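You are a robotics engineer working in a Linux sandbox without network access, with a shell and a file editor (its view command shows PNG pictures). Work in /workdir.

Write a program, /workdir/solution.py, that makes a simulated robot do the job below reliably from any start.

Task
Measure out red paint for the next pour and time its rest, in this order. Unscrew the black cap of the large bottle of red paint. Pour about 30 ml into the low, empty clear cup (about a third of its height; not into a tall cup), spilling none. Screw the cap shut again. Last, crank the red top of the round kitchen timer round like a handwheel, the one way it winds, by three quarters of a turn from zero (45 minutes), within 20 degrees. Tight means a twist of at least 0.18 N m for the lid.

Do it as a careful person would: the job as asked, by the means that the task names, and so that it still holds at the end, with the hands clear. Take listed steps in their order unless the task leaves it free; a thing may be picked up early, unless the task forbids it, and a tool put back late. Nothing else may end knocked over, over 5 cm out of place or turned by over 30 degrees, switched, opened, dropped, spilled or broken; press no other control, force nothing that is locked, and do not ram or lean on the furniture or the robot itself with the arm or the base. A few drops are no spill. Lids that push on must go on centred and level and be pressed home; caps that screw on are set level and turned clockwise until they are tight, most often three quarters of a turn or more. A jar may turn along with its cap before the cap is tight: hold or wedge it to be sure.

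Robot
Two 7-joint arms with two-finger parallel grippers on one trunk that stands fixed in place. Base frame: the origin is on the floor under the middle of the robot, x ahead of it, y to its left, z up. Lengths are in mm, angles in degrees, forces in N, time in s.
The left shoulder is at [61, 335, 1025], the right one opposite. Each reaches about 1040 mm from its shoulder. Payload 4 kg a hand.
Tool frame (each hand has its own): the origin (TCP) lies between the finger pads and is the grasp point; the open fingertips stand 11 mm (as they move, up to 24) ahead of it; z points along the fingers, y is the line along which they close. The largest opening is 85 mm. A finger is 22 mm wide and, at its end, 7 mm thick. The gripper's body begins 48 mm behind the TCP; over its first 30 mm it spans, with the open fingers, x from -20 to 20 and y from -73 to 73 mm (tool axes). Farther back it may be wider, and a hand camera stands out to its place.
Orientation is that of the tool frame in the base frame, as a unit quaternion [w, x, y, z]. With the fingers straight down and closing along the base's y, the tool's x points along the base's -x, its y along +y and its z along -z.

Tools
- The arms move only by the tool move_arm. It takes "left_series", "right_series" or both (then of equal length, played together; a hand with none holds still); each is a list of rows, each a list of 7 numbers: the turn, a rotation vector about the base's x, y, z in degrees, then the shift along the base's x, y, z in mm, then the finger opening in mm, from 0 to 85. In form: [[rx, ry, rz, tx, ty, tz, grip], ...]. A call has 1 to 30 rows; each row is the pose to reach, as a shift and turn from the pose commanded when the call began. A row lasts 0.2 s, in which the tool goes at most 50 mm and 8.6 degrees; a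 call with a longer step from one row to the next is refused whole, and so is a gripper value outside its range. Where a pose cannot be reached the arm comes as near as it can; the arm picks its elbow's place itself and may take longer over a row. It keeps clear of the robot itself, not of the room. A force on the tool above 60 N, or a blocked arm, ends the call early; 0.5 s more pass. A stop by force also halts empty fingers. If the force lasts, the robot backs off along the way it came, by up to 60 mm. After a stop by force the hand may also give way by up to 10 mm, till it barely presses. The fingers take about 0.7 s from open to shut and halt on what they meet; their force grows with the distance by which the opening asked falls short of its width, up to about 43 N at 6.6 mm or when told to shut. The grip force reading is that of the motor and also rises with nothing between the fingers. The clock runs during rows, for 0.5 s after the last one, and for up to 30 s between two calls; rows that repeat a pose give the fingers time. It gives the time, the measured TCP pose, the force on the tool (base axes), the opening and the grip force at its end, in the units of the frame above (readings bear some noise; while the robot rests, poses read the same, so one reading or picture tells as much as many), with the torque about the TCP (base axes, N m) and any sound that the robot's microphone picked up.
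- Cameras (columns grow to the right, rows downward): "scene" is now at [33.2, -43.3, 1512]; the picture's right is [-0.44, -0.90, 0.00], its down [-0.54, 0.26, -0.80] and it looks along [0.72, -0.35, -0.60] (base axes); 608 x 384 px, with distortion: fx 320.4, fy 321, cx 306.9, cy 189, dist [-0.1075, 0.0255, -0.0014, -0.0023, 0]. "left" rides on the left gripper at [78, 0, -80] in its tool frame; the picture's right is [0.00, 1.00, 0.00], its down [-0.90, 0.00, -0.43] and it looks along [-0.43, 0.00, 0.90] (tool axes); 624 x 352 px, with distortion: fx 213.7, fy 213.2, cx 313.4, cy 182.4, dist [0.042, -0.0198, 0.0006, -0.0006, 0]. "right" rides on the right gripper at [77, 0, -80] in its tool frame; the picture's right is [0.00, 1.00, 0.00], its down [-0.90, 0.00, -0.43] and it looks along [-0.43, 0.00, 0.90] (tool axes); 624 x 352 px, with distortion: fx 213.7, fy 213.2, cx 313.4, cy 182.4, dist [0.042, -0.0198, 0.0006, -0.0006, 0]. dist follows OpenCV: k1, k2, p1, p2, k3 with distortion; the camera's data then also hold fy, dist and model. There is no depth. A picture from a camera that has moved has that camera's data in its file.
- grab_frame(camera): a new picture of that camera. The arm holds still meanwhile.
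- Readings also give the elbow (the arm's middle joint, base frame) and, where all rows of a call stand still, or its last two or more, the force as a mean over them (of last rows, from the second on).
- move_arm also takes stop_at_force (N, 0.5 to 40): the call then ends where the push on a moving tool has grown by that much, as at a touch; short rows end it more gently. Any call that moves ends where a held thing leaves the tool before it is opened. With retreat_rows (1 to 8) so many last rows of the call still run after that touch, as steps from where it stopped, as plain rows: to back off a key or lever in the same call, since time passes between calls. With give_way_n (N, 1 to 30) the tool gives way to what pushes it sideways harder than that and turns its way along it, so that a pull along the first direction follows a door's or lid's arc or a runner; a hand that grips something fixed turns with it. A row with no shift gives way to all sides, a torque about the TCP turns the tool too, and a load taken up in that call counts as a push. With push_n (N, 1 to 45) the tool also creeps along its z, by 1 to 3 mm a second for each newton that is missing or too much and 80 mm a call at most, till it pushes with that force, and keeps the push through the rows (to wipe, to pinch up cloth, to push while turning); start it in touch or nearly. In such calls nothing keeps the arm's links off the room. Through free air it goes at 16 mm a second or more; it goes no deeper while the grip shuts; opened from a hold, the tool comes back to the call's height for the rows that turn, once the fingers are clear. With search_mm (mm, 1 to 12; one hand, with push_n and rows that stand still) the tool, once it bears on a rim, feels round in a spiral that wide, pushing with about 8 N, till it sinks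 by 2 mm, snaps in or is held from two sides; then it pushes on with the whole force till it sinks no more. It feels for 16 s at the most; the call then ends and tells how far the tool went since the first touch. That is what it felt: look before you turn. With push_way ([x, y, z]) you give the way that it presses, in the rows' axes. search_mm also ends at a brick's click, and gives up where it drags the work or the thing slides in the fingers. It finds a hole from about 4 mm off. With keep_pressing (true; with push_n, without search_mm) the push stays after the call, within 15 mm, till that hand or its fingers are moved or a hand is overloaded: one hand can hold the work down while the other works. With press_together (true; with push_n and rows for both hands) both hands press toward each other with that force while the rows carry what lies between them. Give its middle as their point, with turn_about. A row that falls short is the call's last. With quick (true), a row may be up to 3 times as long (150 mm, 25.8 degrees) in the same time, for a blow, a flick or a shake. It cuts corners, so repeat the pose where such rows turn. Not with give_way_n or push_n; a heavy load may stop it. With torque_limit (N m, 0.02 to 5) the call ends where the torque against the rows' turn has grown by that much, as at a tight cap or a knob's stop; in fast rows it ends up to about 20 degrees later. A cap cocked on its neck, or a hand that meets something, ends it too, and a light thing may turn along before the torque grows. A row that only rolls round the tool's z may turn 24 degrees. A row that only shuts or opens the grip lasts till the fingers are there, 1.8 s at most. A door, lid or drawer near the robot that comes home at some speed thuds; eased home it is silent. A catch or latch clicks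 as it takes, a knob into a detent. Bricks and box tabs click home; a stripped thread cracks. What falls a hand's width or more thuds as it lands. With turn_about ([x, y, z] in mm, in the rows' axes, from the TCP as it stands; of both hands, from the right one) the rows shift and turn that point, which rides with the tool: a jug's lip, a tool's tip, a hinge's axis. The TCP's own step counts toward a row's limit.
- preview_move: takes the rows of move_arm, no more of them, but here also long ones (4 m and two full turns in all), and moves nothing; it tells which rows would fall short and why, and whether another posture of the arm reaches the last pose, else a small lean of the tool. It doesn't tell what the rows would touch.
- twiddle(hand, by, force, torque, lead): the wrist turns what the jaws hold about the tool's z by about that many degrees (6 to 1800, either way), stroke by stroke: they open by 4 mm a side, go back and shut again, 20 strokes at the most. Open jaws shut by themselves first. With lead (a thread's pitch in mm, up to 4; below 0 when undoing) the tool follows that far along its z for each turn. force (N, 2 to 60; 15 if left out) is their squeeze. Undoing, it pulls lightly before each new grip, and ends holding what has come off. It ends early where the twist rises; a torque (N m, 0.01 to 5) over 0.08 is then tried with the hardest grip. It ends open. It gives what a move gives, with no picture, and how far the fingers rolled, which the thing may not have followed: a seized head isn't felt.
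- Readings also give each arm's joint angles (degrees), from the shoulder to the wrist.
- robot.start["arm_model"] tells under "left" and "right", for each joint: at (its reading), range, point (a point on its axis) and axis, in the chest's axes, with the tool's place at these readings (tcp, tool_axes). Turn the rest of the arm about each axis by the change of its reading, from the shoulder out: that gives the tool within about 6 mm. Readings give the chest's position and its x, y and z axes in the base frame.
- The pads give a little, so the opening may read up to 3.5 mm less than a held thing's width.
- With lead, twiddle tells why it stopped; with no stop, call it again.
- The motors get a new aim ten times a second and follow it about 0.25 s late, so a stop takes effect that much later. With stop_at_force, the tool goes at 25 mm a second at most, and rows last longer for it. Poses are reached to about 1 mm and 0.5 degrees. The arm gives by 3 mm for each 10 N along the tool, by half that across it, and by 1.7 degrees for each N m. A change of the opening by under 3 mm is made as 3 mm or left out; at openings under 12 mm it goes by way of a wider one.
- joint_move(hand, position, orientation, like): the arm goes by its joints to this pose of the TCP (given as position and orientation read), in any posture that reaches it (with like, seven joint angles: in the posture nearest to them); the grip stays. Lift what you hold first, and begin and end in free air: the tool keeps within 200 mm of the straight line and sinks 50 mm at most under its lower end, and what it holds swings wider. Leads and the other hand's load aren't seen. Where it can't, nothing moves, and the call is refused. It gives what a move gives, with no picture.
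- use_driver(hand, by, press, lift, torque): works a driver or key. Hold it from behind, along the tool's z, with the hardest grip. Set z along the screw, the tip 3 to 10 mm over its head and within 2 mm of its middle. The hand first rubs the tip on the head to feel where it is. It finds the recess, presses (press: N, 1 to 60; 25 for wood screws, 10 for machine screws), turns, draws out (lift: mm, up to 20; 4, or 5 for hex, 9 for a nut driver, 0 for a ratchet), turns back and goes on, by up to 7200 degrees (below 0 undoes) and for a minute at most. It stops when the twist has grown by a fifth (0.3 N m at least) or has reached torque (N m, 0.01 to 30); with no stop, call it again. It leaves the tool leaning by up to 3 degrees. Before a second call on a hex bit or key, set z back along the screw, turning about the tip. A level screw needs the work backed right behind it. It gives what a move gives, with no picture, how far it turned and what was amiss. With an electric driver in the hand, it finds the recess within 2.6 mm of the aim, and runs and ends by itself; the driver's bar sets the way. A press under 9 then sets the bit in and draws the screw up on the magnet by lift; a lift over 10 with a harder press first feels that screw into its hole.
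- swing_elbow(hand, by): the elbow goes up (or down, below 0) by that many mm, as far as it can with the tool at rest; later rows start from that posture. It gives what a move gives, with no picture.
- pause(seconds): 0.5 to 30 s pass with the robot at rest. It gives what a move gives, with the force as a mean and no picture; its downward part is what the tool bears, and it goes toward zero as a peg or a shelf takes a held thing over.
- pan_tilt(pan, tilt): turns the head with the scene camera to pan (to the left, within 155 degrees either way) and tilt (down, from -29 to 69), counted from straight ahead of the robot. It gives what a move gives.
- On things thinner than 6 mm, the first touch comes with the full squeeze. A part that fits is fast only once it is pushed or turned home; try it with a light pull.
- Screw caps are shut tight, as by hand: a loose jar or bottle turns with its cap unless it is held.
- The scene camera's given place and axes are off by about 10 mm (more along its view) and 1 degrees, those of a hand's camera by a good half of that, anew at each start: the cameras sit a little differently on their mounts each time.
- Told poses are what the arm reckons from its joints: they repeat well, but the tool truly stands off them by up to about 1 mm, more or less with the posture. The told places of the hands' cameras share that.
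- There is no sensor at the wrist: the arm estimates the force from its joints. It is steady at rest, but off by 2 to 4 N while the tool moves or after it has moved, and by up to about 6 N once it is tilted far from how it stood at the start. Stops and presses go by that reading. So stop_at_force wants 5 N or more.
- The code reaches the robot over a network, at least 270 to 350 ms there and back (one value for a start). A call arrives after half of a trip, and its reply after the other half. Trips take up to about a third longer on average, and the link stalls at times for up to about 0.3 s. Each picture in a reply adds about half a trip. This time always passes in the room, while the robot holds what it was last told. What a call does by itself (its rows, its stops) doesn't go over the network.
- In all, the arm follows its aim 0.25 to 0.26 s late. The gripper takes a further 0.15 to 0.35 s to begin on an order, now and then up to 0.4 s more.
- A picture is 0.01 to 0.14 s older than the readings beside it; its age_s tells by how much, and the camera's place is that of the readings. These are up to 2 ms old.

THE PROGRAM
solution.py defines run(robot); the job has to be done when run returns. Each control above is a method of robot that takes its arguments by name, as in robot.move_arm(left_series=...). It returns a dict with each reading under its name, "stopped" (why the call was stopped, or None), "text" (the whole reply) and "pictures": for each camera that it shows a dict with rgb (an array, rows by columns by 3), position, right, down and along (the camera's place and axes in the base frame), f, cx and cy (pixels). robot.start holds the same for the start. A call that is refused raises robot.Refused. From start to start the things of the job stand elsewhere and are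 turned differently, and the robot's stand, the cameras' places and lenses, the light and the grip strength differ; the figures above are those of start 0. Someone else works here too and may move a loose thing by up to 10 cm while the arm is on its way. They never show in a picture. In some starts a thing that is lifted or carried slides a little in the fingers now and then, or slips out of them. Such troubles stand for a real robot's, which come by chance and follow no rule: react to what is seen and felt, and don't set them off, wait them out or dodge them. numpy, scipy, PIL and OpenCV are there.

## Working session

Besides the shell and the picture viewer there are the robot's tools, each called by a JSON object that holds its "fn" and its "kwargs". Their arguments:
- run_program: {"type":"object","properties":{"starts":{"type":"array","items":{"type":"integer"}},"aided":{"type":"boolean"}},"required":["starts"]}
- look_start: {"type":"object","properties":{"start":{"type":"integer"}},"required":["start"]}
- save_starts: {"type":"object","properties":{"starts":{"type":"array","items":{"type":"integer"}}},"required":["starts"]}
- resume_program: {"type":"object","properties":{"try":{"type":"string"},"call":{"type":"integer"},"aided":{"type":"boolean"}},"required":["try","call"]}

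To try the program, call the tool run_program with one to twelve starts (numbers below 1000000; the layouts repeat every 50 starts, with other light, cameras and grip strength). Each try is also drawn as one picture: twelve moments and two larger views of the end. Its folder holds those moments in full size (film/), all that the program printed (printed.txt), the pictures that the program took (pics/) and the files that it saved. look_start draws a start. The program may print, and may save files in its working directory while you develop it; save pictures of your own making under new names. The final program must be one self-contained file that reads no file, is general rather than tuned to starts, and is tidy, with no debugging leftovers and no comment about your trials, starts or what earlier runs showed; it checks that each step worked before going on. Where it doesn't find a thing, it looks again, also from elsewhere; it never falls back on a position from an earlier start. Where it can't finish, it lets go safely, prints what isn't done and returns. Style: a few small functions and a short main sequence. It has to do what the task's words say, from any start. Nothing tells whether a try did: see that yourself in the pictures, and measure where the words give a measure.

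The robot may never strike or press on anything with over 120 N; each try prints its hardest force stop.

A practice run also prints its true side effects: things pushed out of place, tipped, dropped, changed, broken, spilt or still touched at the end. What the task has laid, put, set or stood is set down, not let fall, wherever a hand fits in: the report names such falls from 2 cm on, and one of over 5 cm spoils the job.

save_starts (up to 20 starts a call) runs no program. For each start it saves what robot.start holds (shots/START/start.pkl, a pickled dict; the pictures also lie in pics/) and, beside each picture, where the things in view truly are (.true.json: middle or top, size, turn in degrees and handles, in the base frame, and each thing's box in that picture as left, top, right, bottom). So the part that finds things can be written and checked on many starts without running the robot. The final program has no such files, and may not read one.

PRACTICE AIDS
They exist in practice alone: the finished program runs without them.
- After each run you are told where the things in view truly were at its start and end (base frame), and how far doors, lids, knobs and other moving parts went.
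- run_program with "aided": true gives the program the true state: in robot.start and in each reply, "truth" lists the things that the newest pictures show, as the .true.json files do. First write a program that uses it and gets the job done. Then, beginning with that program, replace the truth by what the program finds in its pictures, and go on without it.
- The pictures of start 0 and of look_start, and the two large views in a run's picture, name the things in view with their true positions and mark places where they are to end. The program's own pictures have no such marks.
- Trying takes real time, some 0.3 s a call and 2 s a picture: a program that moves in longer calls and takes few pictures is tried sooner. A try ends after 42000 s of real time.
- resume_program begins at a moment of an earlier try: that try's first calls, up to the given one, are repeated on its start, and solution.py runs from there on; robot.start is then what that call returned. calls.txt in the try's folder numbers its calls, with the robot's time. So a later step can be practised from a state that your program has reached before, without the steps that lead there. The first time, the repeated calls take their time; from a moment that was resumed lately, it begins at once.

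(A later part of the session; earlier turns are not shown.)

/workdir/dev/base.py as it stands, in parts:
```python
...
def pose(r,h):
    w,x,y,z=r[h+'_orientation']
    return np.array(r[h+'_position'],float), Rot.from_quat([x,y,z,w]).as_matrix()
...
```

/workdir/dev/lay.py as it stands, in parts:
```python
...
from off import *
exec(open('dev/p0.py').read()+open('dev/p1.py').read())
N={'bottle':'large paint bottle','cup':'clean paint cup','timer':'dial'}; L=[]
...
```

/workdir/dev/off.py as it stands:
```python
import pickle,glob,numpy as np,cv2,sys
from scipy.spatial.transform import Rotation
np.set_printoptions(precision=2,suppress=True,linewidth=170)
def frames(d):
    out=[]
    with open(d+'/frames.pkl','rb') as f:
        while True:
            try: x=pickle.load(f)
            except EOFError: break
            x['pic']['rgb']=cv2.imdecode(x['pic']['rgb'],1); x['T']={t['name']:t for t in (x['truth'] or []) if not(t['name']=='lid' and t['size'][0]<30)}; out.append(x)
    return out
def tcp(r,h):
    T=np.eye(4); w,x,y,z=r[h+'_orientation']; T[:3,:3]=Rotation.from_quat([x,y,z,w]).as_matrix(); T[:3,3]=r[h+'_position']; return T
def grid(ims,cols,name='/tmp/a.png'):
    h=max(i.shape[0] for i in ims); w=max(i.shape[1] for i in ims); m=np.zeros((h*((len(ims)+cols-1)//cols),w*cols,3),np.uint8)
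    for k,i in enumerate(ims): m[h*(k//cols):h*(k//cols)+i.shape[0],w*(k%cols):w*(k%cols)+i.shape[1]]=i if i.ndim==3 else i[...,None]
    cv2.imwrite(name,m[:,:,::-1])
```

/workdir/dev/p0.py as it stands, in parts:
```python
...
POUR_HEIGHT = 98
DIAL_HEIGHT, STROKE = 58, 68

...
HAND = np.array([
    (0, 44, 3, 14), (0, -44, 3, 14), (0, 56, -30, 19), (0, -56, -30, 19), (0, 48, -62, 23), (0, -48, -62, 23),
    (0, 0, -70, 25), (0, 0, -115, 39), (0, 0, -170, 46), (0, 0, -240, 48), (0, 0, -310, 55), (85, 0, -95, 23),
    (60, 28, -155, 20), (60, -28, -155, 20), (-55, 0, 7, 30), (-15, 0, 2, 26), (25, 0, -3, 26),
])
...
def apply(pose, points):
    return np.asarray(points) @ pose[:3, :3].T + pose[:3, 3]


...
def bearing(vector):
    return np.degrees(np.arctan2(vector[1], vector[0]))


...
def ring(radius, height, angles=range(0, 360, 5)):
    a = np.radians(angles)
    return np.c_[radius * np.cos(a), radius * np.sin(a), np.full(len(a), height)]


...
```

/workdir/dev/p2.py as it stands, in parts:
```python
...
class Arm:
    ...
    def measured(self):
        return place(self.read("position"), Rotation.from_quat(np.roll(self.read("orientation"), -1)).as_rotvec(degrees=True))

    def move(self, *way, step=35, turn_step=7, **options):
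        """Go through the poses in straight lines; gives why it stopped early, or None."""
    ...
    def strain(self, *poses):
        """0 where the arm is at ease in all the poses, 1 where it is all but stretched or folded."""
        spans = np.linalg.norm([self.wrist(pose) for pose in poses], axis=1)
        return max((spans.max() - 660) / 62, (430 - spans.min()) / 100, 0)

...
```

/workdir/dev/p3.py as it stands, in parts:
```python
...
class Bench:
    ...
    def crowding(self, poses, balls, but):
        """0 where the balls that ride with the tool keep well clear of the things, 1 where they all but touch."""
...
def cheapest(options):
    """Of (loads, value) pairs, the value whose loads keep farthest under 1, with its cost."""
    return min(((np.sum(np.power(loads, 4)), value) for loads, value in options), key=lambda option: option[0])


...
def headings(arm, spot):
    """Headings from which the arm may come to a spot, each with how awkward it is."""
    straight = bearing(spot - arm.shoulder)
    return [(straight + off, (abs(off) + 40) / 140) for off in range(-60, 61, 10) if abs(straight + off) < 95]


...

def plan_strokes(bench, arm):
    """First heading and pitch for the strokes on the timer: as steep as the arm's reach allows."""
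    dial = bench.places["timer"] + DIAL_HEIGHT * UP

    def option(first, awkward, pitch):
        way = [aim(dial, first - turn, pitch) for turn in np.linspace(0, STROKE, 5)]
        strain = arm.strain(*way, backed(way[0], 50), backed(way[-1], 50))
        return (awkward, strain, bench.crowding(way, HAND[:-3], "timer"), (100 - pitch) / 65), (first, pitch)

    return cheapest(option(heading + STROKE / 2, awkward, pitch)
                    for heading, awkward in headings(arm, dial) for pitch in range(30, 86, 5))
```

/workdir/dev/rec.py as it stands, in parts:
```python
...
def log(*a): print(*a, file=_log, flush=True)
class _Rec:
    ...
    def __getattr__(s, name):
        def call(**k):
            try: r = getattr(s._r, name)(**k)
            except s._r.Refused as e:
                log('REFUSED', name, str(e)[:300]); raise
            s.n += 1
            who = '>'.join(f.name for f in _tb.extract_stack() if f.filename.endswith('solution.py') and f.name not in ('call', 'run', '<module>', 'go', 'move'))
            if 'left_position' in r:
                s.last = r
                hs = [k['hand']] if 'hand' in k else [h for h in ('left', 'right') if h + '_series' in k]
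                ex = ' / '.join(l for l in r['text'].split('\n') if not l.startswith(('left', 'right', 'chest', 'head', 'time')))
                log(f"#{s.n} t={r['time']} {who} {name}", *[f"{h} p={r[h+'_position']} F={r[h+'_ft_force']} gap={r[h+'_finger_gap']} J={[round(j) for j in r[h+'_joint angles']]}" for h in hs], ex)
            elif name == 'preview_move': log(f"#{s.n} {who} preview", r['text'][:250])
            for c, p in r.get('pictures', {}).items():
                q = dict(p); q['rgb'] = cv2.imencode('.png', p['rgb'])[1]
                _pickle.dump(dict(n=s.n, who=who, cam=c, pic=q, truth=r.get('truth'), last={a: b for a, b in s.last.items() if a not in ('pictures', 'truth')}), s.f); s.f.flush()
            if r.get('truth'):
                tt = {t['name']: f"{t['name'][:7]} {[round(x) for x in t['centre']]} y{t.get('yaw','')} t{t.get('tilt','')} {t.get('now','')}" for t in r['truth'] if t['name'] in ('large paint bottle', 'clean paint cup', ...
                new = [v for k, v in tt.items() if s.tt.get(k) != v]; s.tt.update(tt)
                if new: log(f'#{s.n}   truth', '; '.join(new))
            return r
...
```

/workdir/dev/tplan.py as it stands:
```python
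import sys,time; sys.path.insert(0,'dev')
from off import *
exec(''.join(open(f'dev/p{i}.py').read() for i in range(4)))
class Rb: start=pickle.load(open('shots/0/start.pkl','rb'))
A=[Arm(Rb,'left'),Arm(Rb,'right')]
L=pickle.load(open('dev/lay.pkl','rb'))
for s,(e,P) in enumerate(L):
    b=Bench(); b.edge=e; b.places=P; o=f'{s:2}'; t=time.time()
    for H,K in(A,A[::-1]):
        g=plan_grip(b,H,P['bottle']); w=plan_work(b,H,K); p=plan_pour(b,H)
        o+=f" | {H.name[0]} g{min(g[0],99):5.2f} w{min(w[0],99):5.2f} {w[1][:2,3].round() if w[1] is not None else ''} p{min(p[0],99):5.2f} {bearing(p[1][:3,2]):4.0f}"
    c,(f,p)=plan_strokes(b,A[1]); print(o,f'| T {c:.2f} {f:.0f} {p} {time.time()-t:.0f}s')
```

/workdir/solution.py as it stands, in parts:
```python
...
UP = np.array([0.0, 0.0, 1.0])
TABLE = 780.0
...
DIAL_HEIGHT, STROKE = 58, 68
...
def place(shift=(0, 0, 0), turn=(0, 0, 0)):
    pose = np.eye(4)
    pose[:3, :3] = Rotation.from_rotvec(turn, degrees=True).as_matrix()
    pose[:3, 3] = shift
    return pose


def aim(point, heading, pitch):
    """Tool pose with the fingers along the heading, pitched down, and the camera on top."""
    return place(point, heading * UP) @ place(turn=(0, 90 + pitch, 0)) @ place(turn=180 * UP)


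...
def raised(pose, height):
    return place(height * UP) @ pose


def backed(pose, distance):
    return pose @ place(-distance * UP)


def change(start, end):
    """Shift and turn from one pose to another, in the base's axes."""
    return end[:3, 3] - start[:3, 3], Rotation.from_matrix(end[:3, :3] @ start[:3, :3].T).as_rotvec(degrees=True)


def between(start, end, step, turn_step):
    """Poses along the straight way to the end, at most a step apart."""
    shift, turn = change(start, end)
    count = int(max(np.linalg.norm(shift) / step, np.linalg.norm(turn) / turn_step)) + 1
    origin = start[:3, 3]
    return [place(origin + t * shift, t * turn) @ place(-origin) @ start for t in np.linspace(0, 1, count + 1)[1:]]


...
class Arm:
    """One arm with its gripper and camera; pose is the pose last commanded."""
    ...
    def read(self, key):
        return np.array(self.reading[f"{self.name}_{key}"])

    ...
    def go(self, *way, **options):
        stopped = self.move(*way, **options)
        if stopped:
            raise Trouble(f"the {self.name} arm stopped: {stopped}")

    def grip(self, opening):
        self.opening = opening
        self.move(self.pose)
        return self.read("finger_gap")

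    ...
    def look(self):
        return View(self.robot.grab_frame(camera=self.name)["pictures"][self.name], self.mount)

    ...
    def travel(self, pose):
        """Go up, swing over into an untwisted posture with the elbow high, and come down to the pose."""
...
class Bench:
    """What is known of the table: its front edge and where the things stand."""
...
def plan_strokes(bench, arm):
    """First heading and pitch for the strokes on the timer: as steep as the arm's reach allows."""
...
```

View /tmp/a.png

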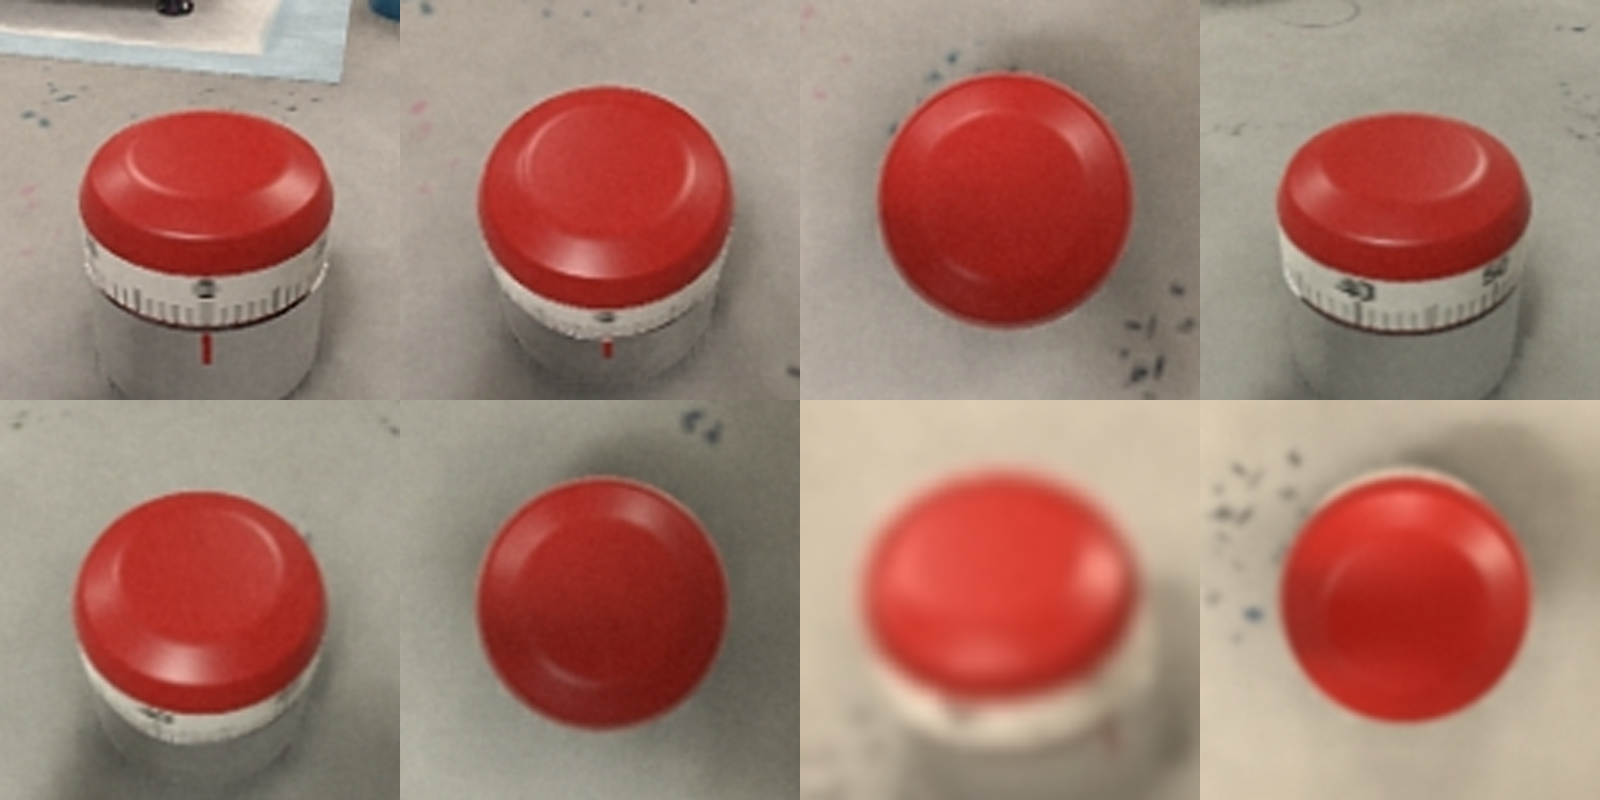

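```bash
cd /workdir && grep -E '^#(115|146|147) t' runs/014_start1/log.txt | cut -c100-900; sed -i "s/ gap={r\[h+'_finger_gap'\]}/ T={r[h+'_torque']} gap={r[h+'_finger_gap']}/" dev/rec.py
cat > dev/x1.py <<'E'
def run(robot):
    import pickle
    bench, arms = Bench(), (Arm(robot, "left"), Arm(robot, "right"))
    T = {t['name']: t for t in robot.start['truth']}
    c = np.array([*T['dial']['centre'][:2], TABLE])
    bench.edge = (0, 640); bench.places = {'timer': c, 'cup': np.array([0, 0, 0.])}
    arm = arms[1]
    arms[0].go(place(np.array([480, 400, 1080]) - arms[0].pose[:3, 3]) @ arms[0].pose)
    first, pitch = plan_strokes(bench, arm)[1]
    log(first, pitch)
    dial = c + DIAL_HEIGHT * UP
    arm.travel(backed(aim(dial, first, pitch), 50))
    arm.look()
    for push in (35, 25, 15):
        c = np.array([t for t in arm.reading['truth'] if t['name'] == 'dial'][0]['centre']); dial = np.array([c[0], c[1], TABLE + DIAL_HEIGHT])
        start = aim(dial, first, pitch)
        arm.go(backed(start, 20), start, step=15)
        arm.grip(0)
        def raw(*way, **k):
            poses = [p for a, b in zip((arm.pose, *way), way) for p in between(a, b, k.get('step', 6), k.get('turn_step', 5))]
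            arm.reading = robot.move_arm(right_series=[np.r_[(*change(arm.pose, p)[::-1], arm.opening)].tolist() for p in poses]); arm.pose = poses[-1]
        depth = 10
        raw(raised(start, -depth))
        depth *= push / arm.read('ft_force')[2]
        raw(raised(start, -depth))
        raw(raised(aim(dial, first - 20, pitch), -depth))
        end = aim(dial, first - 70, pitch)
        raw(raised(end, -depth))
        raw(end)
        arm.grip(85)
        arm.go(backed(end, 20))
E
cat > dev/xb.sh <<'E'
#!/bin/bash
cd /workdir; cat dev/p[0-9].py dev/$1.py dev/rec.py > solution.py; python3 -m py_compile solution.py; rm -rf __pycache__; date
E
cat > dev/lg.sh <<'E'
#!/bin/bash
sed 's/ move_arm//; s/, /,/g; s/\.0\b//g' /workdir/runs/$1/log.txt | cut -c1-${2:-200}
E
chmod +x dev/*.sh; dev/xb.sh x1
```

```text
8, 17, 52, -12, 81, 7] stopped in row 9 (right hand): the force on the tool changed by as much as was asked; the commanded pose now lies on the row's line, as far along as the tool got
 64, 36, 45, -25, 63, -28] 
=[15, 64, 36, 45, -25, 63, -28] 
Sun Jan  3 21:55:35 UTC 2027
```

{"fn": "run_program", "kwargs": {"starts": [1,2,6], "aided": true}}

```text
start 1: the program ran to its end; ended at 66 s after 32 calls; force stops 0; side effects: none; picture: runs/015_start1/film.png
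truly, at the start (base frame, mm): large paint bottle middle [833.0, 279.0, 854.0], turned -167.0 degrees; clean paint cup middle [720.0, 4.0, 802.0], turned 22.0 degrees; dial middle [796.0, -336.0, 828.0], turned to 0.0 degrees (shut 0.0, open 355.0)
truly, at the end (base frame, mm): large paint bottle middle [833.0, 279.0, 854.0], turned -167.0 degrees; clean paint cup middle [720.0, 4.0, 802.0], turned 22.0 degrees; dial middle [794.0, -334.0, 828.0], turned to 159.5 degrees (shut 0.0, open 355.0); kitchen timer middle [794.0, -334.0, 797.0], turned -96.0 degrees; paint cup middle [1011.0, -364.0, 802.0], turned -95.0 degrees; silicone spatula middle [1031.0, -329.0, 834.0], turned 61.0 degrees; silicone spatula middle [1103.0, -280.0, 836.0], turned 91.0 degrees; paint cup middle [1102.0, -324.0, 802.0], turned -95.0 degrees; tall mixing cup middle [1065.0, -504.0, 817.0], turned -95.0 degrees; lid middle [833.0, 279.0, 921.0], turned -167.0 degrees; paint cup middle [1211.0, -311.0, 801.0], turned -95.0 degrees
truly, parts that move: dial turns from 0 (shut) to 355 (open) degrees: 0 at the start, 0 to 159.9 on the way, 159.5 at the end

start 2: the program ran to its end; ended at 70 s after 32 calls; force stops 0; side effects: none; picture: runs/015_start2/film.png
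truly, at the start (base frame, mm): large paint bottle middle [787.0, 146.0, 854.0], turned 43.0 degrees; clean paint cup middle [793.0, 48.0, 802.0], turned -71.0 degrees; dial middle [874.0, -216.0, 828.0], turned to 0.0 degrees (shut 0.0, open 355.0); lid middle [787.0, 146.0, 921.0], turned 43.0 degrees
truly, at the end (base frame, mm): large paint bottle middle [787.0, 146.0, 854.0], turned 43.0 degrees; clean paint cup middle [793.0, 48.0, 802.0], turned -71.0 degrees; dial middle [873.0, -222.0, 828.0], turned to 86.9 degrees (shut 0.0, open 355.0); paint cup middle [1091.0, -244.0, 802.0], turned -88.0 degrees; silicone spatula middle [1107.0, -206.0, 834.0], turned 67.0 degrees; paint cup middle [1178.0, -193.0, 802.0], turned -88.0 degrees; tall mixing cup middle [1161.0, -376.0, 817.0], turned -88.0 degrees; lid middle [787.0, 146.0, 921.0], turned 43.0 degrees; paint cup middle [1284.0, -168.0, 801.0], turned -88.0 degrees; tall mixing cup middle [1266.0, -363.0, 817.0], turned -88.0 degrees
truly, parts that move: dial turns from 0 (shut) to 355 (open) degrees: 0 at the start, 0 to 87.3 on the way, 86.9 at the end

start 6: the program ran to its end; ended at 62 s after 32 calls; force stops 0; side effects: none; picture: runs/015_start6/film.png
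truly, at the start (base frame, mm): large paint bottle middle [809.0, 35.0, 854.0], turned -171.0 degrees; clean paint cup middle [800.0, -67.0, 802.0], turned -53.0 degrees; dial middle [665.0, -268.0, 828.0], turned to 0.0 degrees (shut 0.0, open 355.0); kitchen timer middle [665.0, -268.0, 797.0], turned -134.0 degrees; lid middle [809.0, 35.0, 921.0], turned -171.0 degrees
truly, at the end (base frame, mm): large paint bottle middle [809.0, 35.0, 854.0], turned -171.0 degrees; clean paint cup middle [800.0, -67.0, 802.0], turned -53.0 degrees; dial middle [665.0, -270.0, 828.0], turned to 86.3 degrees (shut 0.0, open 355.0); kitchen timer middle [665.0, -270.0, 797.0], turned 104.0 degrees; lid middle [809.0, 35.0, 921.0], turned -171.0 degrees; paint cup middle [1021.0, -463.0, 802.0], turned -95.0 degrees
truly, parts that move: dial turns from 0 (shut) to 355 (open) degrees: 0 at the start, 0 to 86.7 on the way, 86.3 at the end
```

```bash
cd /workdir; for s in 1 2 6; do dev/lg.sh 015_start$s | sed -n '2p;7,200p' | grep -v grip | sed 's/ J=.*//; s/ t=[0-9.]* / /; s/ right//' | tr '\n' '|' | sed 's/|#[0-9]*   truth//g' | tr '|' '\n' | grep -v '^#[0-9]*  p='; done
```

```text
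#1   truth large p [833,279,854] y-167 t0 ; clean p [720,4,802] y22 t0 ; dial [796,-336,828] y t 0; lid [833,279,921] y-167 t0 
#4 travel p=[785.6,-343.2,886.3] F=[0.4,-0.5,0.7] T=[0.09,-0.06,-0.19] gap=85.2
#8 raw p=[796.7,-335.4,838.2] F=[-3.2,-2,12.9] T=[0.35,0.02,0.02] gap=61.5 dial [797,-335,828] y t 0; kitchen [797,-335,797] y-44 t0 
#9 raw p=[798.3,-335.1,837.3] F=[-9.7,-0.9,30.1] T=[0.04,0.14,-0.03] gap=61.5 dial [798,-335,828] y t 0.2; kitchen [798,-335,797] y-44 t0 
#10 raw p=[800,-334.8,835.1] F=[-6.7,-0.7,27] T=[0.06,-0.21,0.1] gap=61.5 dial [800,-335,828] y t 19.1; kitchen [800,-335,797] y-46 t0 
#11 raw p=[800.6,-335.4,834.1] F=[-3.9,0.2,26.7] T=[-0.27,-0.27,0.09] gap=61.5 dial [800,-335,828] y t 67.8; kitchen [800,-335,797] y-47 t0 
#12 raw p=[795.5,-335.7,835.4] F=[-0.7,-0.6,-2.7] T=[0.04,-0.13,-0.08] gap=61.5 dial [795,-336,829] y t 68; kitchen [794,-336,799] y-47 t1  dial [795,-335,828] y t 67.7; kitchen [795,-335,797] y-48 t0 
#17 raw p=[796.2,-334.8,837.8] F=[-1,-0.2,10.2] T=[-0.32,0.03,-0.12] gap=61.5 dial [796,-335,828] y t 67.1; kitchen [796,-335,797] y-48 t0 
#18 raw p=[796.8,-334.9,837.7] F=[-9.3,-1.5,27.1] T=[0.1,0.12,-0.07] gap=61.5 dial [797,-335,828] y t 67.2; kitchen [797,-335,797] y-48 t0 
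#19 raw p=[799,-334.2,836.6] F=[-6.2,-1.3,26.1] T=[0.07,-0.2,0.22] gap=61.5 dial [799,-335,828] y t 83.5; kitchen [799,-335,797] y-52 t0 
#20 raw p=[800.5,-334.5,836.1] F=[-1,0.4,25.5] T=[-0.54,0.13,-0.13] gap=61.5 dial [800,-335,828] y t 130.7; kitchen [800,-335,797] y-54 t0 
#21 raw p=[794.8,-334.8,837.5] F=[-1.4,-0.4,0.9] T=[0.2,-0.21,-0.11] gap=61.5 dial [794,-335,829] y t 130.9; kitchen [794,-335,799] y-55 t1  dial [794,-335,828] y t 130.5; kitchen [794,-335,797] y-56 t0 
#26 raw p=[794.9,-334.1,839.4] F=[-3.8,-0.9,12.7] T=[-0.05,-0.07,-0.34] gap=62.1
#27 raw p=[795.3,-333.9,839.3] F=[-3,-1.3,14.4] T=[0.16,-0.1,-0.25] gap=62.1 dial [795,-334,828] y t 129.8; kitchen [795,-334,797] y-56 t0 
#28 raw p=[796.7,-333.7,839.1] F=[-3,1.3,13] T=[-0.36,-0.29,-0.15] gap=62.1 dial [796,-334,828] y t 140.1; kitchen [796,-334,797] y-65 t0 
#29 raw p=[796.7,-335.1,838.8] F=[-1.1,-1.2,17.3] T=[-0.16,-0.02,-0.07] gap=62.1 dial [796,-335,828] y t 159.9; kitchen [796,-335,797] y-95 t0 
#30 raw p=[794.4,-334.1,839] F=[0,-0.9,3.1] T=[0.05,0.01,-0.05] gap=62.1 dial [794,-334,828] y t 159.9; kitchen [794,-334,797] y-95 t0  dial [794,-334,828] y t 159.6; kitchen [794,-334,797] y-96 t0 
#1   truth large p [787,146,854] y43 t0 ; clean p [793,48,802] y-71 t0 ; dial [874,-216,828] y t 0; lid [787,146,921] y43 t0 
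#4 travel p=[853.3,-235.6,878.7] F=[1.2,0.2,-0.3] T=[0.1,0.14,-0.05] gap=85.1
#8 raw p=[874.9,-215.9,837.9] F=[-2.8,-0.3,7.7] T=[0.21,-0.08,-0.09] gap=61.6 dial [875,-215,828] y t 0
#9 raw p=[880.7,-215.8,818.9] F=[-1.7,0.7,21] T=[0.47,-0.03,-0.2] gap=61.2 dial [880,-216,828] y t -0
#10 raw p=[879.6,-216.8,811.8] F=[-0.3,-1.6,17.3] T=[0.02,0.12,0.22] gap=61.2 dial [878,-217,828] y t 0
#11 raw p=[878,-215,808.2] F=[0.2,-2,13.4] T=[0.01,-0.22,-0.13] gap=61.2 dial [877,-214,828] y t 0
#12 raw p=[874.1,-216.3,837.2] F=[0.2,0.7,-2.4] T=[-0.09,-0.21,-0.19] gap=61.2 dial [873,-215,857] y t 0 dial [875,-222,828] y t 0
#17 raw p=[876.2,-222,838.1] F=[-3.4,-0.3,8.8] T=[0.02,-0.06,-0.2] gap=61.6 dial [876,-222,828] y t 0.1
#18 raw p=[878.5,-221.6,837] F=[-8.5,-1.3,23.7] T=[0.28,-0.12,-0.26] gap=61.6 dial [879,-222,828] y t 0.3
#19 raw p=[880.3,-221.5,835.9] F=[-5.9,-1.1,22.4] T=[0.24,-0.01,-0.15] gap=61.6 dial [880,-221,828] y t 17.9
#20 raw p=[880.4,-220.4,832.5] F=[-0.8,-0.9,20.3] T=[-0.24,-0.18,0.01] gap=61.6 dial [880,-220,828] y t 50.4
#21 raw p=[875.1,-221.1,838.3] F=[0.1,0.9,-1.4] T=[-0.16,-0.25,-0.1] gap=61.6 dial [874,-221,834] y t 50.4 dial [873,-221,828] y t 50.1
#26 raw p=[874.2,-221.3,838.3] F=[-3.6,-1.5,7.8] T=[0.33,-0.03,-0.09] gap=61.6 dial [874,-221,828] y t 49.5
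#27 raw p=[875.4,-221.4,838] F=[-4.8,-1.4,17.1] T=[0.39,0.21,0.08] gap=61.6 dial [875,-221,828] y t 49.6
#28 raw p=[877.4,-221.2,837.8] F=[-4,0.3,15.9] T=[-0.19,-0.29,-0.13] gap=61.6 dial [877,-221,828] y t 62.4
#29 raw p=[876.6,-220.3,837.3] F=[-1,-0.2,15.2] T=[0.07,-0.22,0.06] gap=61.6 dial [877,-220,828] y t 87.3
#30 raw p=[873.7,-220.8,837.4] F=[0.1,1.1,0.3] T=[0.02,-0.37,-0.26] gap=61.6 dial [873,-221,828] y t 87.3 dial [873,-222,828] y t 87
#1   truth large p [809,35,854] y-171 t0 ; clean p [800,-67,802] y-53 t0 ; dial [665,-268,828] y t 0; kitchen [665,-268,797] y-134 t0 
#4 travel p=[661.2,-271.7,887.8] F=[0.2,1.1,0.3] T=[-0.09,-0.04,0.06] gap=85.2
#8 raw p=[665.8,-268.1,837.9] F=[-2,-1.3,12.5] T=[0.28,0.29,0.08] gap=61.6 dial [666,-268,828] y t 0.1; kitchen [666,-268,797] y-134 t0 
#9 raw p=[668.4,-267.7,832] F=[-7,-1.1,30.2] T=[0.05,0.04,-0.05] gap=61.6 dial [668,-268,828] y t -0; kitchen [668,-268,797] y-133 t0 
#10 raw p=[670.6,-268,828.2] F=[1.4,-1.1,22.1] T=[0.06,-0.19,0.5] gap=61.2 dial [670,-268,828] y t 0.6; kitchen [670,-268,797] y-150 t0 
#11 raw p=[669.8,-269.1,823.9] F=[0.5,-0.7,20.3] T=[-0.15,0.17,-0.03] gap=61.2 dial [669,-269,828] y t 0.7; kitchen [669,-269,797] y160 t0 
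#12 raw p=[664.5,-268.8,837.3] F=[0.2,0,0] T=[0.09,-0.3,-0.14] gap=61.2 dial [664,-269,841] y t 0.7; kitchen [664,-269,811] y160 t1  dial [663,-268,828] y t 0.7; kitchen [663,-268,797] y159 t0 
#17 raw p=[664,-268.6,838.2] F=[-2.1,-1.7,14.4] T=[0.2,0.2,0.19] gap=61.2 dial [665,-268,828] y t 1.3; kitchen [665,-268,797] y159 t0 
#18 raw p=[664.9,-268.4,837.9] F=[-6.2,-2.2,26.2] T=[0.26,0.03,0.09] gap=61.2 dial [666,-268,828] y t 1.3; kitchen [666,-268,797] y159 t0 
#19 raw p=[666.2,-267.3,837.6] F=[-3.3,-0.5,22.3] T=[0.62,-0.05,0.39] gap=61.2 dial [668,-267,828] y t 18.3; kitchen [668,-267,797] y156 t0 
#20 raw p=[669.2,-268.6,836.8] F=[3.1,0.5,19.5] T=[-0.19,-0.12,0.22] gap=61.2 dial [671,-269,828] y t 55.6; kitchen [671,-269,797] y144 t0 
#21 raw p=[662.4,-269.1,837.5] F=[1.2,0.9,-0.7] T=[-0.07,-0.18,-0.15] gap=61.2 dial [664,-270,828] y t 55.5; kitchen [663,-270,798] y143 t1  dial [664,-269,828] y t 55.3; kitchen [664,-269,797] y143 t0 
#26 raw p=[664.8,-269.5,838.3] F=[-4,0.9,15.4] T=[0.02,0.19,0.12] gap=61.6 dial [666,-269,828] y t 55; kitchen [666,-269,797] y143 t0 
#27 raw p=[665.4,-268.9,838.2] F=[-1.5,-0.8,11.7] T=[0.18,0.02,0.17] gap=61.6 dial [666,-269,828] y t 55.1
#28 raw p=[666.9,-269.3,838.3] F=[0.6,2.3,13.1] T=[-0.09,0,0.02] gap=61.6 dial [668,-269,828] y t 65.4; kitchen [668,-269,797] y133 t0 
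#29 raw p=[667,-271.3,838.1] F=[0.6,-0.9,15] T=[-0.4,-0.04,0.13] gap=61.6 dial [668,-272,828] y t 86.7; kitchen [668,-272,797] y104 t0 
#30 raw p=[663.4,-269.8,838.1] F=[1,0.6,0.2] T=[0.04,-0.12,0.1] gap=61.6 dial [664,-270,828] y t 86.7; kitchen [664,-270,797] y104 t0  dial [665,-270,828] y t 86.4; kitchen [665,-270,797] y104 t0 
```

```bash
cd /workdir && cat > dev/x1.py <<'E'
def run(robot):
    bench, arms = Bench(), (Arm(robot, "left"), Arm(robot, "right"))
    T = {t['name']: t for t in robot.start['truth']}
    c = np.array([*T['dial']['centre'][:2], TABLE])
    bench.edge = (0, 640); bench.places = {'timer': c, 'cup': np.array([0, 0, 0.])}
    arm = arms[1]
    arms[0].go(place(np.array([480, 400, 1080]) - arms[0].pose[:3, 3]) @ arms[0].pose)
    first, pitch0 = plan_strokes(bench, arm)[1]
    dial = c + DIAL_HEIGHT * UP
    arm.travel(backed(aim(dial, first, 35), 80))
    arm.look()
    def tr(n): return ([t for t in arm.reading['truth'] if t['name'] == n] + [{}])[0]
    def st(w): log('S', w, 'tip', apply(arm.measured(), [-9, 0, 19]).round(1), 'F', arm.read('ft_force'), 'gap', arm.read('finger_gap'), tr('dial')['centre'], tr('dial')['now'], tr('kitchen timer').get('yaw'), tr('kitchen timer').get('tilt'), arm.reading['stopped'], arm.reading['time'])
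    for pitch, opening in ((35, 55), (pitch0, 55), (pitch0, 46), (55, 52)):
        c = tr('dial')['centre'] if arm.reading['time'] > 30 else c
        dial = np.array([c[0], c[1], TABLE + 58])
        arm.opening = opening
        at = lambda h: aim(dial, h, pitch) @ place((9, 0, -19))
        way = -UP - 0.25 * ring(1, 0, [bearing(dial - arm.shoulder)])[0]
        arm.go(raised(at(first), 25), step=15)
        arm.go(raised(at(first), 3), step=8)
        st(f'{pitch} {opening}')
        arm.move(*[arm.pose] * 10, push_n=40, push_way=way.tolist())
        st('pushed')
        arm.pose = raised(at(first), 3)
        before = arm.measured()
        arm.move(*[raised(at(first - a), 3) for a in range(5, 71, 5)], push_n=40, push_way=way.tolist())
        st('turned %.1f' % change(before, arm.measured())[1][2])
        arm.move(place(-70 * way) @ arm.pose, step=10)
        arm.pose = arm.measured()
        st('up')
E
dev/xb.sh x1
```

```text
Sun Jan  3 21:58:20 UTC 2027
```

{"fn": "run_program", "kwargs": {"starts": [1,2,6], "aided": true}}

```text
start 1: the program crashed; ended at 32 s after 11 calls; force stops 0; side effects: timer tipped; timer was pushed out of place; timer/top is still touched; picture: runs/016_start1/film.png
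truly, at the start (base frame, mm): large paint bottle middle [833.0, 279.0, 854.0], turned -167.0 degrees; clean paint cup middle [720.0, 4.0, 802.0], turned 22.0 degrees; dial middle [796.0, -336.0, 828.0], turned to 0.0 degrees (shut 0.0, open 355.0)
truly, at the end (base frame, mm): large paint bottle middle [833.0, 279.0, 854.0], turned -167.0 degrees; clean paint cup middle [720.0, 4.0, 802.0], turned 22.0 degrees; dial middle [804.0, -332.0, 867.0], turned to 66.7 degrees (shut 0.0, open 355.0); kitchen timer middle [788.0, -342.0, 843.0], turned 13.0 degrees; paint cup middle [1011.0, -364.0, 802.0], turned -95.0 degrees; silicone spatula middle [1031.0, -329.0, 834.0], turned 61.0 degrees; silicone spatula middle [1103.0, -280.0, 836.0], turned 91.0 degrees; paint cup middle [1102.0, -324.0, 802.0], turned -95.0 degrees; tall mixing cup middle [1065.0, -504.0, 817.0], turned -95.0 degrees; lid middle [833.0, 279.0, 921.0], turned -167.0 degrees; tall mixing cup middle [1170.0, -502.0, 817.0], turned -95.0 degrees; paint cup middle [1211.0, -311.0, 801.0], turned -95.0 degrees
truly, parts that move: dial turns from 0 (shut) to 355 (open) degrees: 0 at the start, 0 to 66.8 on the way, 66.7 at the end
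Traceback (most recent call last):
  File "solution.py", line 733, in run
    _run(_Rec(robot))
    ~~~~^^^^^^^^^^^^^
  File "solution.py", line 689, in run
    arm.go(raised(at(first), 25), step=15)
    ~~~~~~^^^^^^^^^^^^^^^^^^^^^^^^^^^^^^^^
  File "solution.py", line 306, in go
    raise Trouble(f"the {self.name} arm stopped: {stopped}")
<run_path>.Trouble: the right arm stopped: it fell short

start 2: the program crashed; ended at 31 s after 11 calls; force stops 0; side effects: none; picture: runs/016_start2/film.png
truly, at the start (base frame, mm): large paint bottle middle [787.0, 146.0, 854.0], turned 43.0 degrees; clean paint cup middle [793.0, 48.0, 802.0], turned -71.0 degrees; dial middle [874.0, -216.0, 828.0], turned to 0.0 degrees (shut 0.0, open 355.0); lid middle [787.0, 146.0, 921.0], turned 43.0 degrees
truly, at the end (base frame, mm): large paint bottle middle [787.0, 146.0, 854.0], turned 43.0 degrees; clean paint cup middle [793.0, 48.0, 802.0], turned -71.0 degrees; dial middle [876.0, -219.0, 828.0], turned to 59.9 degrees (shut 0.0, open 355.0); kitchen timer middle [876.0, -219.0, 797.0], turned 165.0 degrees; paint cup middle [1091.0, -244.0, 802.0], turned -88.0 degrees; silicone spatula middle [1107.0, -206.0, 834.0], turned 67.0 degrees; silicone spatula middle [1173.0, -150.0, 836.0], turned 97.0 degrees; paint cup middle [1178.0, -193.0, 802.0], turned -88.0 degrees; tall mixing cup middle [1161.0, -376.0, 817.0], turned -88.0 degrees; lid middle [787.0, 146.0, 921.0], turned 43.0 degrees; paint cup middle [1284.0, -168.0, 801.0], turned -88.0 degrees; tall mixing cup middle [1266.0, -363.0, 817.0], turned -88.0 degrees
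truly, parts that move: dial turns from 0 (shut) to 355 (open) degrees: 0 at the start, 0 to 60.6 on the way, 59.9 at the end
Traceback (most recent call last):
  File "solution.py", line 733, in run
    _run(_Rec(robot))
    ~~~~^^^^^^^^^^^^^
  File "solution.py", line 689, in run
    arm.go(raised(at(first), 25), step=15)
    ~~~~~~^^^^^^^^^^^^^^^^^^^^^^^^^^^^^^^^
  File "solution.py", line 306, in go
    raise Trouble(f"the {self.name} arm stopped: {stopped}")
<run_path>.Trouble: the right arm stopped: it fell short

start 6: the program crashed; ended at 30 s after 11 calls; force stops 0; side effects: none; picture: runs/016_start6/film.png
truly, at the start (base frame, mm): large paint bottle middle [809.0, 35.0, 854.0], turned -171.0 degrees; clean paint cup middle [800.0, -67.0, 802.0], turned -53.0 degrees; dial middle [665.0, -268.0, 828.0], turned to 0.0 degrees (shut 0.0, open 355.0); kitchen timer middle [665.0, -268.0, 797.0], turned -134.0 degrees; lid middle [809.0, 35.0, 921.0], turned -171.0 degrees
truly, at the end (base frame, mm): large paint bottle middle [809.0, 35.0, 854.0], turned -171.0 degrees; clean paint cup middle [800.0, -67.0, 802.0], turned -53.0 degrees; dial middle [659.0, -279.0, 828.0], turned to 68.9 degrees (shut 0.0, open 355.0); kitchen timer middle [659.0, -279.0, 797.0], turned -85.0 degrees; lid middle [809.0, 35.0, 921.0], turned -171.0 degrees; silicone spatula middle [1041.0, -428.0, 834.0], turned 60.0 degrees; paint cup middle [1021.0, -463.0, 802.0], turned -95.0 degrees
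truly, parts that move: dial turns from 0 (shut) to 355 (open) degrees: 0 at the start, 0 to 69.4 on the way, 68.9 at the end
Traceback (most recent call last):
  File "solution.py", line 733, in run
    _run(_Rec(robot))
    ~~~~^^^^^^^^^^^^^
  File "solution.py", line 689, in run
    arm.go(raised(at(first), 25), step=15)
    ~~~~~~^^^^^^^^^^^^^^^^^^^^^^^^^^^^^^^^
  File "solution.py", line 306, in go
    raise Trouble(f"the {self.name} arm stopped: {stopped}")
<run_path>.Trouble: the right arm stopped: stopped in row 10 (right hand): the held thing left the tool; the commanded pose is now the measured one
```

```bash
cd /workdir; for s in 1 2 6; do dev/lg.sh 016_start$s | grep '^S'; echo; done
```

```text
S 35 55 tip [ 796.1 -335.2  841.2] F [0.4 1.3 0.6] gap 55.3 [796,-336,828] 0 -44 0 None 18.1
S pushed tip [ 795.6 -336.1  835.5] F [ 2.2  3.6 40.2] gap 58.5 [796,-336,828] -0 -44 0 None 21
S turned -69.8 tip [ 795.2 -336.5  830.6] F [-0.1 -1.5 -2. ] gap 61.2 [799,-339,834] 66.8 -44 1 stopped in row 14 (right hand): the arm was blocked; the commanded pose is now the measured one 25.6
S up tip [ 812.4 -334.9  901.3] F [-1.   0.8 -0.7] gap 61.2 [816,-338,904] 66.7 -44 1 None 28.1

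S 35 55 tip [ 873.8 -216.1  840.9] F [-0.3 -0.3 -1.4] gap 55.2 [874,-216,828] 0 172 0 None 17.3
S pushed tip [ 873.3 -216.8  835.2] F [-1.1 -0.7  0.1] gap 58.3 [875,-216,828] 0.2 172 0 stopped in row 10 (right hand): the arm was blocked; the commanded pose is now the measured one 20.7
S turned -69.9 tip [ 873.4 -217.   833.4] F [-0.5 -0.1  1.1] gap 60.1 [876,-218,828] 60.6 163 0 stopped in row 14 (right hand): the arm was blocked; the commanded pose is now the measured one 25.4
S up tip [ 879.4 -216.3  857. ] F [ 0.2  0.2 -0.7] gap 54.8 [876,-219,828] 60.3 165 0 stopped in row 3 (right hand): the held thing left the tool; the commanded pose is now the measured one 26.9

S 35 55 tip [ 665.  -267.6  841.1] F [-1.4  0.8  0.9] gap 55.2 [665,-268,828] 0 -134 0 None 17.4
S pushed tip [ 664.6 -267.9  835.7] F [ 1.2  1.6 40.3] gap 58 [665,-268,828] 0 -134 0 None 20.3
S turned -70.2 tip [ 664.2 -267.8  834.3] F [ 0.9 -1.7 42.6] gap 59.2 [665,-268,828] 69.4 -134 0 None 24.5
S up tip [ 672.8 -267.2  872.6] F [-2.5 -0.4 -1.9] gap 58.8 [674,-268,866] 69.3 -134 0 None 27
```

```bash
cd /workdir && python3 - <<'E'
s=open('dev/x1.py').read()
s=s.replace("((35, 55), (pitch0, 55), (pitch0, 46), (55, 52))","((35, 46), (pitch0, 46), (pitch0, 50), (35, 50), (50, 36))").replace("push_n=40","push_n=35")
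s=s.replace("        arm.move(place(-70 * way)","        arm.move(place(-25 * way) @ arm.pose, step=10)\n        st('eased')\n        arm.grip(70)\n        st('opened')\n        arm.move(place(-50 * way)")
open('dev/x1.py','w').write(s)
E
dev/xb.sh x1
```

```text
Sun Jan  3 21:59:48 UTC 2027
```

{"fn": "run_program", "kwargs": {"starts": [1,2], "aided": true}}

```text
start 1: the program crashed; ended at 36 s after 13 calls; force stops 0; side effects: none; picture: runs/017_start1/film.png
truly, at the start (base frame, mm): large paint bottle middle [833.0, 279.0, 854.0], turned -167.0 degrees; clean paint cup middle [720.0, 4.0, 802.0], turned 22.0 degrees; dial middle [796.0, -336.0, 828.0], turned to 0.0 degrees (shut 0.0, open 355.0)
truly, at the end (base frame, mm): large paint bottle middle [833.0, 279.0, 854.0], turned -167.0 degrees; clean paint cup middle [720.0, 4.0, 802.0], turned 22.0 degrees; dial middle [796.0, -336.0, 828.0], turned to 67.3 degrees (shut 0.0, open 355.0); kitchen timer middle [796.0, -336.0, 797.0], turned -44.0 degrees; paint cup middle [1011.0, -364.0, 802.0], turned -95.0 degrees; silicone spatula middle [1031.0, -329.0, 834.0], turned 61.0 degrees; silicone spatula middle [1103.0, -280.0, 836.0], turned 91.0 degrees; paint cup middle [1102.0, -324.0, 802.0], turned -95.0 degrees; tall mixing cup middle [1065.0, -504.0, 817.0], turned -95.0 degrees; lid middle [833.0, 279.0, 921.0], turned -167.0 degrees; tall mixing cup middle [1170.0, -502.0, 817.0], turned -95.0 degrees; paint cup middle [1211.0, -311.0, 801.0], turned -95.0 degrees
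truly, parts that move: dial turns from 0 (shut) to 355 (open) degrees: 0 at the start, 0 to 68.2 on the way, 67.3 at the end
Traceback (most recent call last):
  File "solution.py", line 737, in run
    _run(_Rec(robot))
    ~~~~^^^^^^^^^^^^^
  File "solution.py", line 689, in run
    arm.go(raised(at(first), 25), step=15)
    ~~~~~~^^^^^^^^^^^^^^^^^^^^^^^^^^^^^^^^
  File "solution.py", line 306, in go
    raise Trouble(f"the {self.name} arm stopped: {stopped}")
<run_path>.Trouble: the right arm stopped: it fell short

start 2: the program crashed; ended at 34 s after 13 calls; force stops 0; side effects: none; picture: runs/017_start2/film.png
truly, at the start (base frame, mm): large paint bottle middle [787.0, 146.0, 854.0], turned 43.0 degrees; clean paint cup middle [793.0, 48.0, 802.0], turned -71.0 degrees; dial middle [874.0, -216.0, 828.0], turned to 0.0 degrees (shut 0.0, open 355.0); lid middle [787.0, 146.0, 921.0], turned 43.0 degrees
truly, at the end (base frame, mm): large paint bottle middle [787.0, 146.0, 854.0], turned 43.0 degrees; clean paint cup middle [793.0, 48.0, 802.0], turned -71.0 degrees; dial middle [876.0, -216.0, 828.0], turned to 66.9 degrees (shut 0.0, open 355.0); kitchen timer middle [876.0, -216.0, 797.0], turned 171.0 degrees; paint cup middle [1091.0, -244.0, 802.0], turned -88.0 degrees; silicone spatula middle [1107.0, -206.0, 834.0], turned 67.0 degrees; silicone spatula middle [1173.0, -150.0, 836.0], turned 97.0 degrees; paint cup middle [1178.0, -193.0, 802.0], turned -88.0 degrees; tall mixing cup middle [1161.0, -376.0, 817.0], turned -88.0 degrees; lid middle [787.0, 146.0, 921.0], turned 43.0 degrees; paint cup middle [1284.0, -168.0, 801.0], turned -88.0 degrees; tall mixing cup middle [1266.0, -363.0, 817.0], turned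 -88.0 degrees
truly, parts that move: dial turns from 0 (shut) to 355 (open) degrees: 0 at the start, 0 to 67.8 on the way, 66.9 at the end
Traceback (most recent call last):
  File "solution.py", line 737, in run
    _run(_Rec(robot))
    ~~~~^^^^^^^^^^^^^
  File "solution.py", line 689, in run
    arm.go(raised(at(first), 25), step=15)
    ~~~~~~^^^^^^^^^^^^^^^^^^^^^^^^^^^^^^^^
  File "solution.py", line 306, in go
    raise Trouble(f"the {self.name} arm stopped: {stopped}")
<run_path>.Trouble: the right arm stopped: it fell short
```

```bash
cd /workdir; for s in 1 2; do dev/lg.sh 017_start$s 140| grep '^S'; echo; done
```

```text
S 35 46 tip [ 796.1 -335.7  842.4] F [0.1 0.5 2.7] gap 46.4 [796,-336,828] 0 -44 0 None 19.6
S pushed tip [ 795.3 -335.8  842.2] F [-0.8  2.7 36.9] gap 45.6 [796,-336,828] 0.2 -44 0 None 23
S turned -69.7 tip [ 796.  -335.6  842.4] F [-0.6  2.2 38.2] gap 46.1 [796,-336,828] 68.2 -44 0 None 26.7
S eased tip [ 795.8 -335.2  842.9] F [ 0.7  1.9 13.6] gap 44.9 [796,-336,828] 68.1 -44 0 None 28.2
S opened tip [ 796.4 -335.5  842.6] F [ 0.2 -0.6  0.4] gap 70.7 [796,-336,828] 67.9 -44 0 None 30.2
S up tip [ 805.5 -336.   880.6] F [-0.3  0.   0.3] gap 70.7 [796,-336,828] 67.7 -44 0 None 32.2

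S 35 46 tip [ 874.  -215.9  842.4] F [-0.4  0.   0.8] gap 46.4 [874,-216,828] 0 172 0 None 17.4
S pushed tip [ 874.3 -216.7  840.6] F [ 4.   1.5 33. ] gap 51.7 [873,-216,828] -0 171 1 None 21.3
S turned -69.1 tip [ 873.5 -216.   843.1] F [ 0.2 -1.   4.2] gap 42.9 [875,-216,828] 67.8 171 0 stopped in row 14 (right hand): the arm was 
S eased tip [ 874.8 -216.   846.6] F [ 0.5 -0.3  0.3] gap 46 [876,-216,828] 67.6 171 0 stopped in row 1 (right hand): the held thing left th
S opened tip [ 874.9 -215.8  846.7] F [ 0.8 -0.3  0.1] gap 70 [876,-216,828] 67.4 171 0 None 28.1
S up tip [ 887.9 -215.1  896.6] F [ 0.   0.6 -0.6] gap 70 [876,-216,828] 67.2 171 0 None 30.2
```

```bash
cd /workdir && python3 - <<'E'
def sub(f,a,b):
    s=open(f).read(); assert a in s,(f,a); open(f,'w').write(s.replace(a,b))
def cut(f,a,b,new):
    s=open(f).read(); i=s.index(a); j=s.index(b,i) if b else len(s); open(f,'w').write(s[:i]+new+s[j:])
open('dev/ed.py','w').write('''def sub(f,a,b):
    f='/workdir/dev/'+f+'.py'; s=open(f).read(); assert a in s,(f,a); open(f,'w').write(s.replace(a,b))
def cut(f,a,b,new):
    f='/workdir/dev/'+f+'.py'; s=open(f).read(); i=s.index(a); j=s.index(b,i) if b else len(s); open(f,'w').write(s[:i]+new+s[j:])
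''')
sub('dev/p0.py','DIAL_HEIGHT, STROKE = 58, 68','DIAL_HEIGHT, DIAL_GAP, DIAL_PUSH, STROKE = 62, 46, 35, 70\nFINGER_CORNER = np.array([-11, 0, 21.3])')
cut('dev/p3.py','def plan_strokes',None,'''def on_dial(timer, heading):
    """The pose in which the lower corners of the fingertips are just over the timer's top."""
    return aim(timer + DIAL_HEIGHT * UP, heading, 35) @ place(-FINGER_CORNER)


def before_dial(timer, heading):
    """The pose from which the camera reads the timer's scale."""
    return backed(aim(timer + 75 * UP, heading, 15), 80)


def plan_strokes(bench, arm):
    """The heading at which the strokes on the timer begin."""
    timer = bench.places["timer"]

    def option(first, awkward):
        way = [pose(timer, first - turn) for turn in np.linspace(0, STROKE, 5) for pose in (on_dial, before_dial)]
        return (awkward, arm.strain(*way), bench.crowding(way, HAND[:-3], "timer")), first

    return cheapest(option(heading + STROKE / 2, awkward) for heading, awkward in headings(arm, timer))
''')
s=open('dev/tplan.py').read()
s=s[:s.index('    for H,K')]+'''    print(s,P['timer'][:2],P['bottle'][:2],P['cup'][:2],[np.round(plan_strokes(b,a),1).tolist() for a in A])\n'''
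open('dev/tplan2.py','w').write(s)
E
python3 dev/tplan2.py
```

```text
0 [ 700. -502.] [870.  73.] [ 684. -329.] [[87.8, -17.6], [2.3, -29.6]]
1 [ 796. -336.] [833. 279.] [720.   4.] [[21.2, -7.4], [0.1, 44.9]]
2 [ 874. -216.] [787. 146.] [793.  48.] [[40.8, 10.9], [0.0, 43.3]]
3 [ 780. -439.] [ 833. -159.] [ 747. -153.] [[94.1, -12.1], [0.2, 16.8]]
4 [ 851. -211.] [785. 298.] [712. -47.] [[6.4, 0.4], [0.0, 43.9]]
5 [ 802. -258.] [904. 416.] [918. -35.] [[4.0, -3.7], [0.1, 30.9]]
6 [ 665. -268.] [809.  35.] [800. -67.] [[0.0, -10.0], [3.9, 101.3]]
7 [ 812. -353.] [778. 213.] [767.  74.] [[39.9, -7.5], [0.1, 43.6]]
8 [ 785. -389.] [743.   2.] [ 908. -303.] [[102.7, 0.0], [0.2, 20.7]]
9 [ 681. -504.] [836. 182.] [856. -84.] [[71.2, -18.5], [2.7, -30.2]]
10 [ 810. -117.] [773. 333.] [ 635. -138.] [[0.0, 3.9], [0.0, 51.2]]
11 [809.  50.] [793. 133.] [ 882. -133.] [[33.2, 14.1], [2.9, 82.2]]
12 [ 824. -157.] [630.  83.] [813.  -9.] [[55.6, -7.8], [0.0, 48.1]]
13 [862. -23.] [708. 282.] [772. 103.] [[0.8, 20.9], [0.0, 56.3]]
14 [ 675. -106.] [728. 216.] [867.  35.] [[0.0, -10.7], [1.9, 5.5]]
15 [ 713. -407.] [633. 154.] [ 770. -163.] [[16.9, -13.7], [1.9, -21.3]]
16 [ 884. -232.] [697. 323.] [746. 145.] [[23.9, 0.4], [0.0, 42.1]]
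17 [ 892. -174.] [774. 307.] [751. -12.] [[10.9, 3.5], [0.0, 46.0]]
18 [689.  26.] [675. 293.] [ 870. -200.] [[0.8, 18.8], [0.2, 54.9]]
19 [ 882. -308.] [721. 109.] [ 685. -334.] [[72.8, -3.1], [0.0, 36.9]]
20 [ 680. -417.] [857. 133.] [817.  23.] [[10.7, -15.5], [4.4, -22.5]]
21 [ 879. -320.] [806. -79.] [904. 114.] [[218.2, 6.3], [0.0, 36.1]]
22 [ 884. -164.] [713. 481.] [653.  77.] [[7.0, 3.8], [0.0, 46.7]]
23 [ 778. -370.] [711. -19.] [916.  -9.] [[78.9, 0.5], [0.3, 22.2]]
24 [ 697. -354.] [853. -10.] [740. 150.] [[2.3, -12.3], [3.3, -16.7]]
25 [ 694. -228.] [878. 180.] [ 882. -265.] [[0.0, -6.7], [2.8, 94.6]]
26 [ 699. -269.] [633. -23.] [832.  92.] [[8.6, 11.6], [2.8, 90.9]]
27 [ 749. -437.] [783.  90.] [798. -22.] [[58.0, -13.3], [0.9, 16.6]]
28 [ 720. -463.] [756. 263.] [673. -19.] [[59.2, -15.4], [2.1, 34.0]]
29 [ 706. -442.] [864. 176.] [799. -37.] [[31.9, -15.3], [2.0, 75.6]]
```

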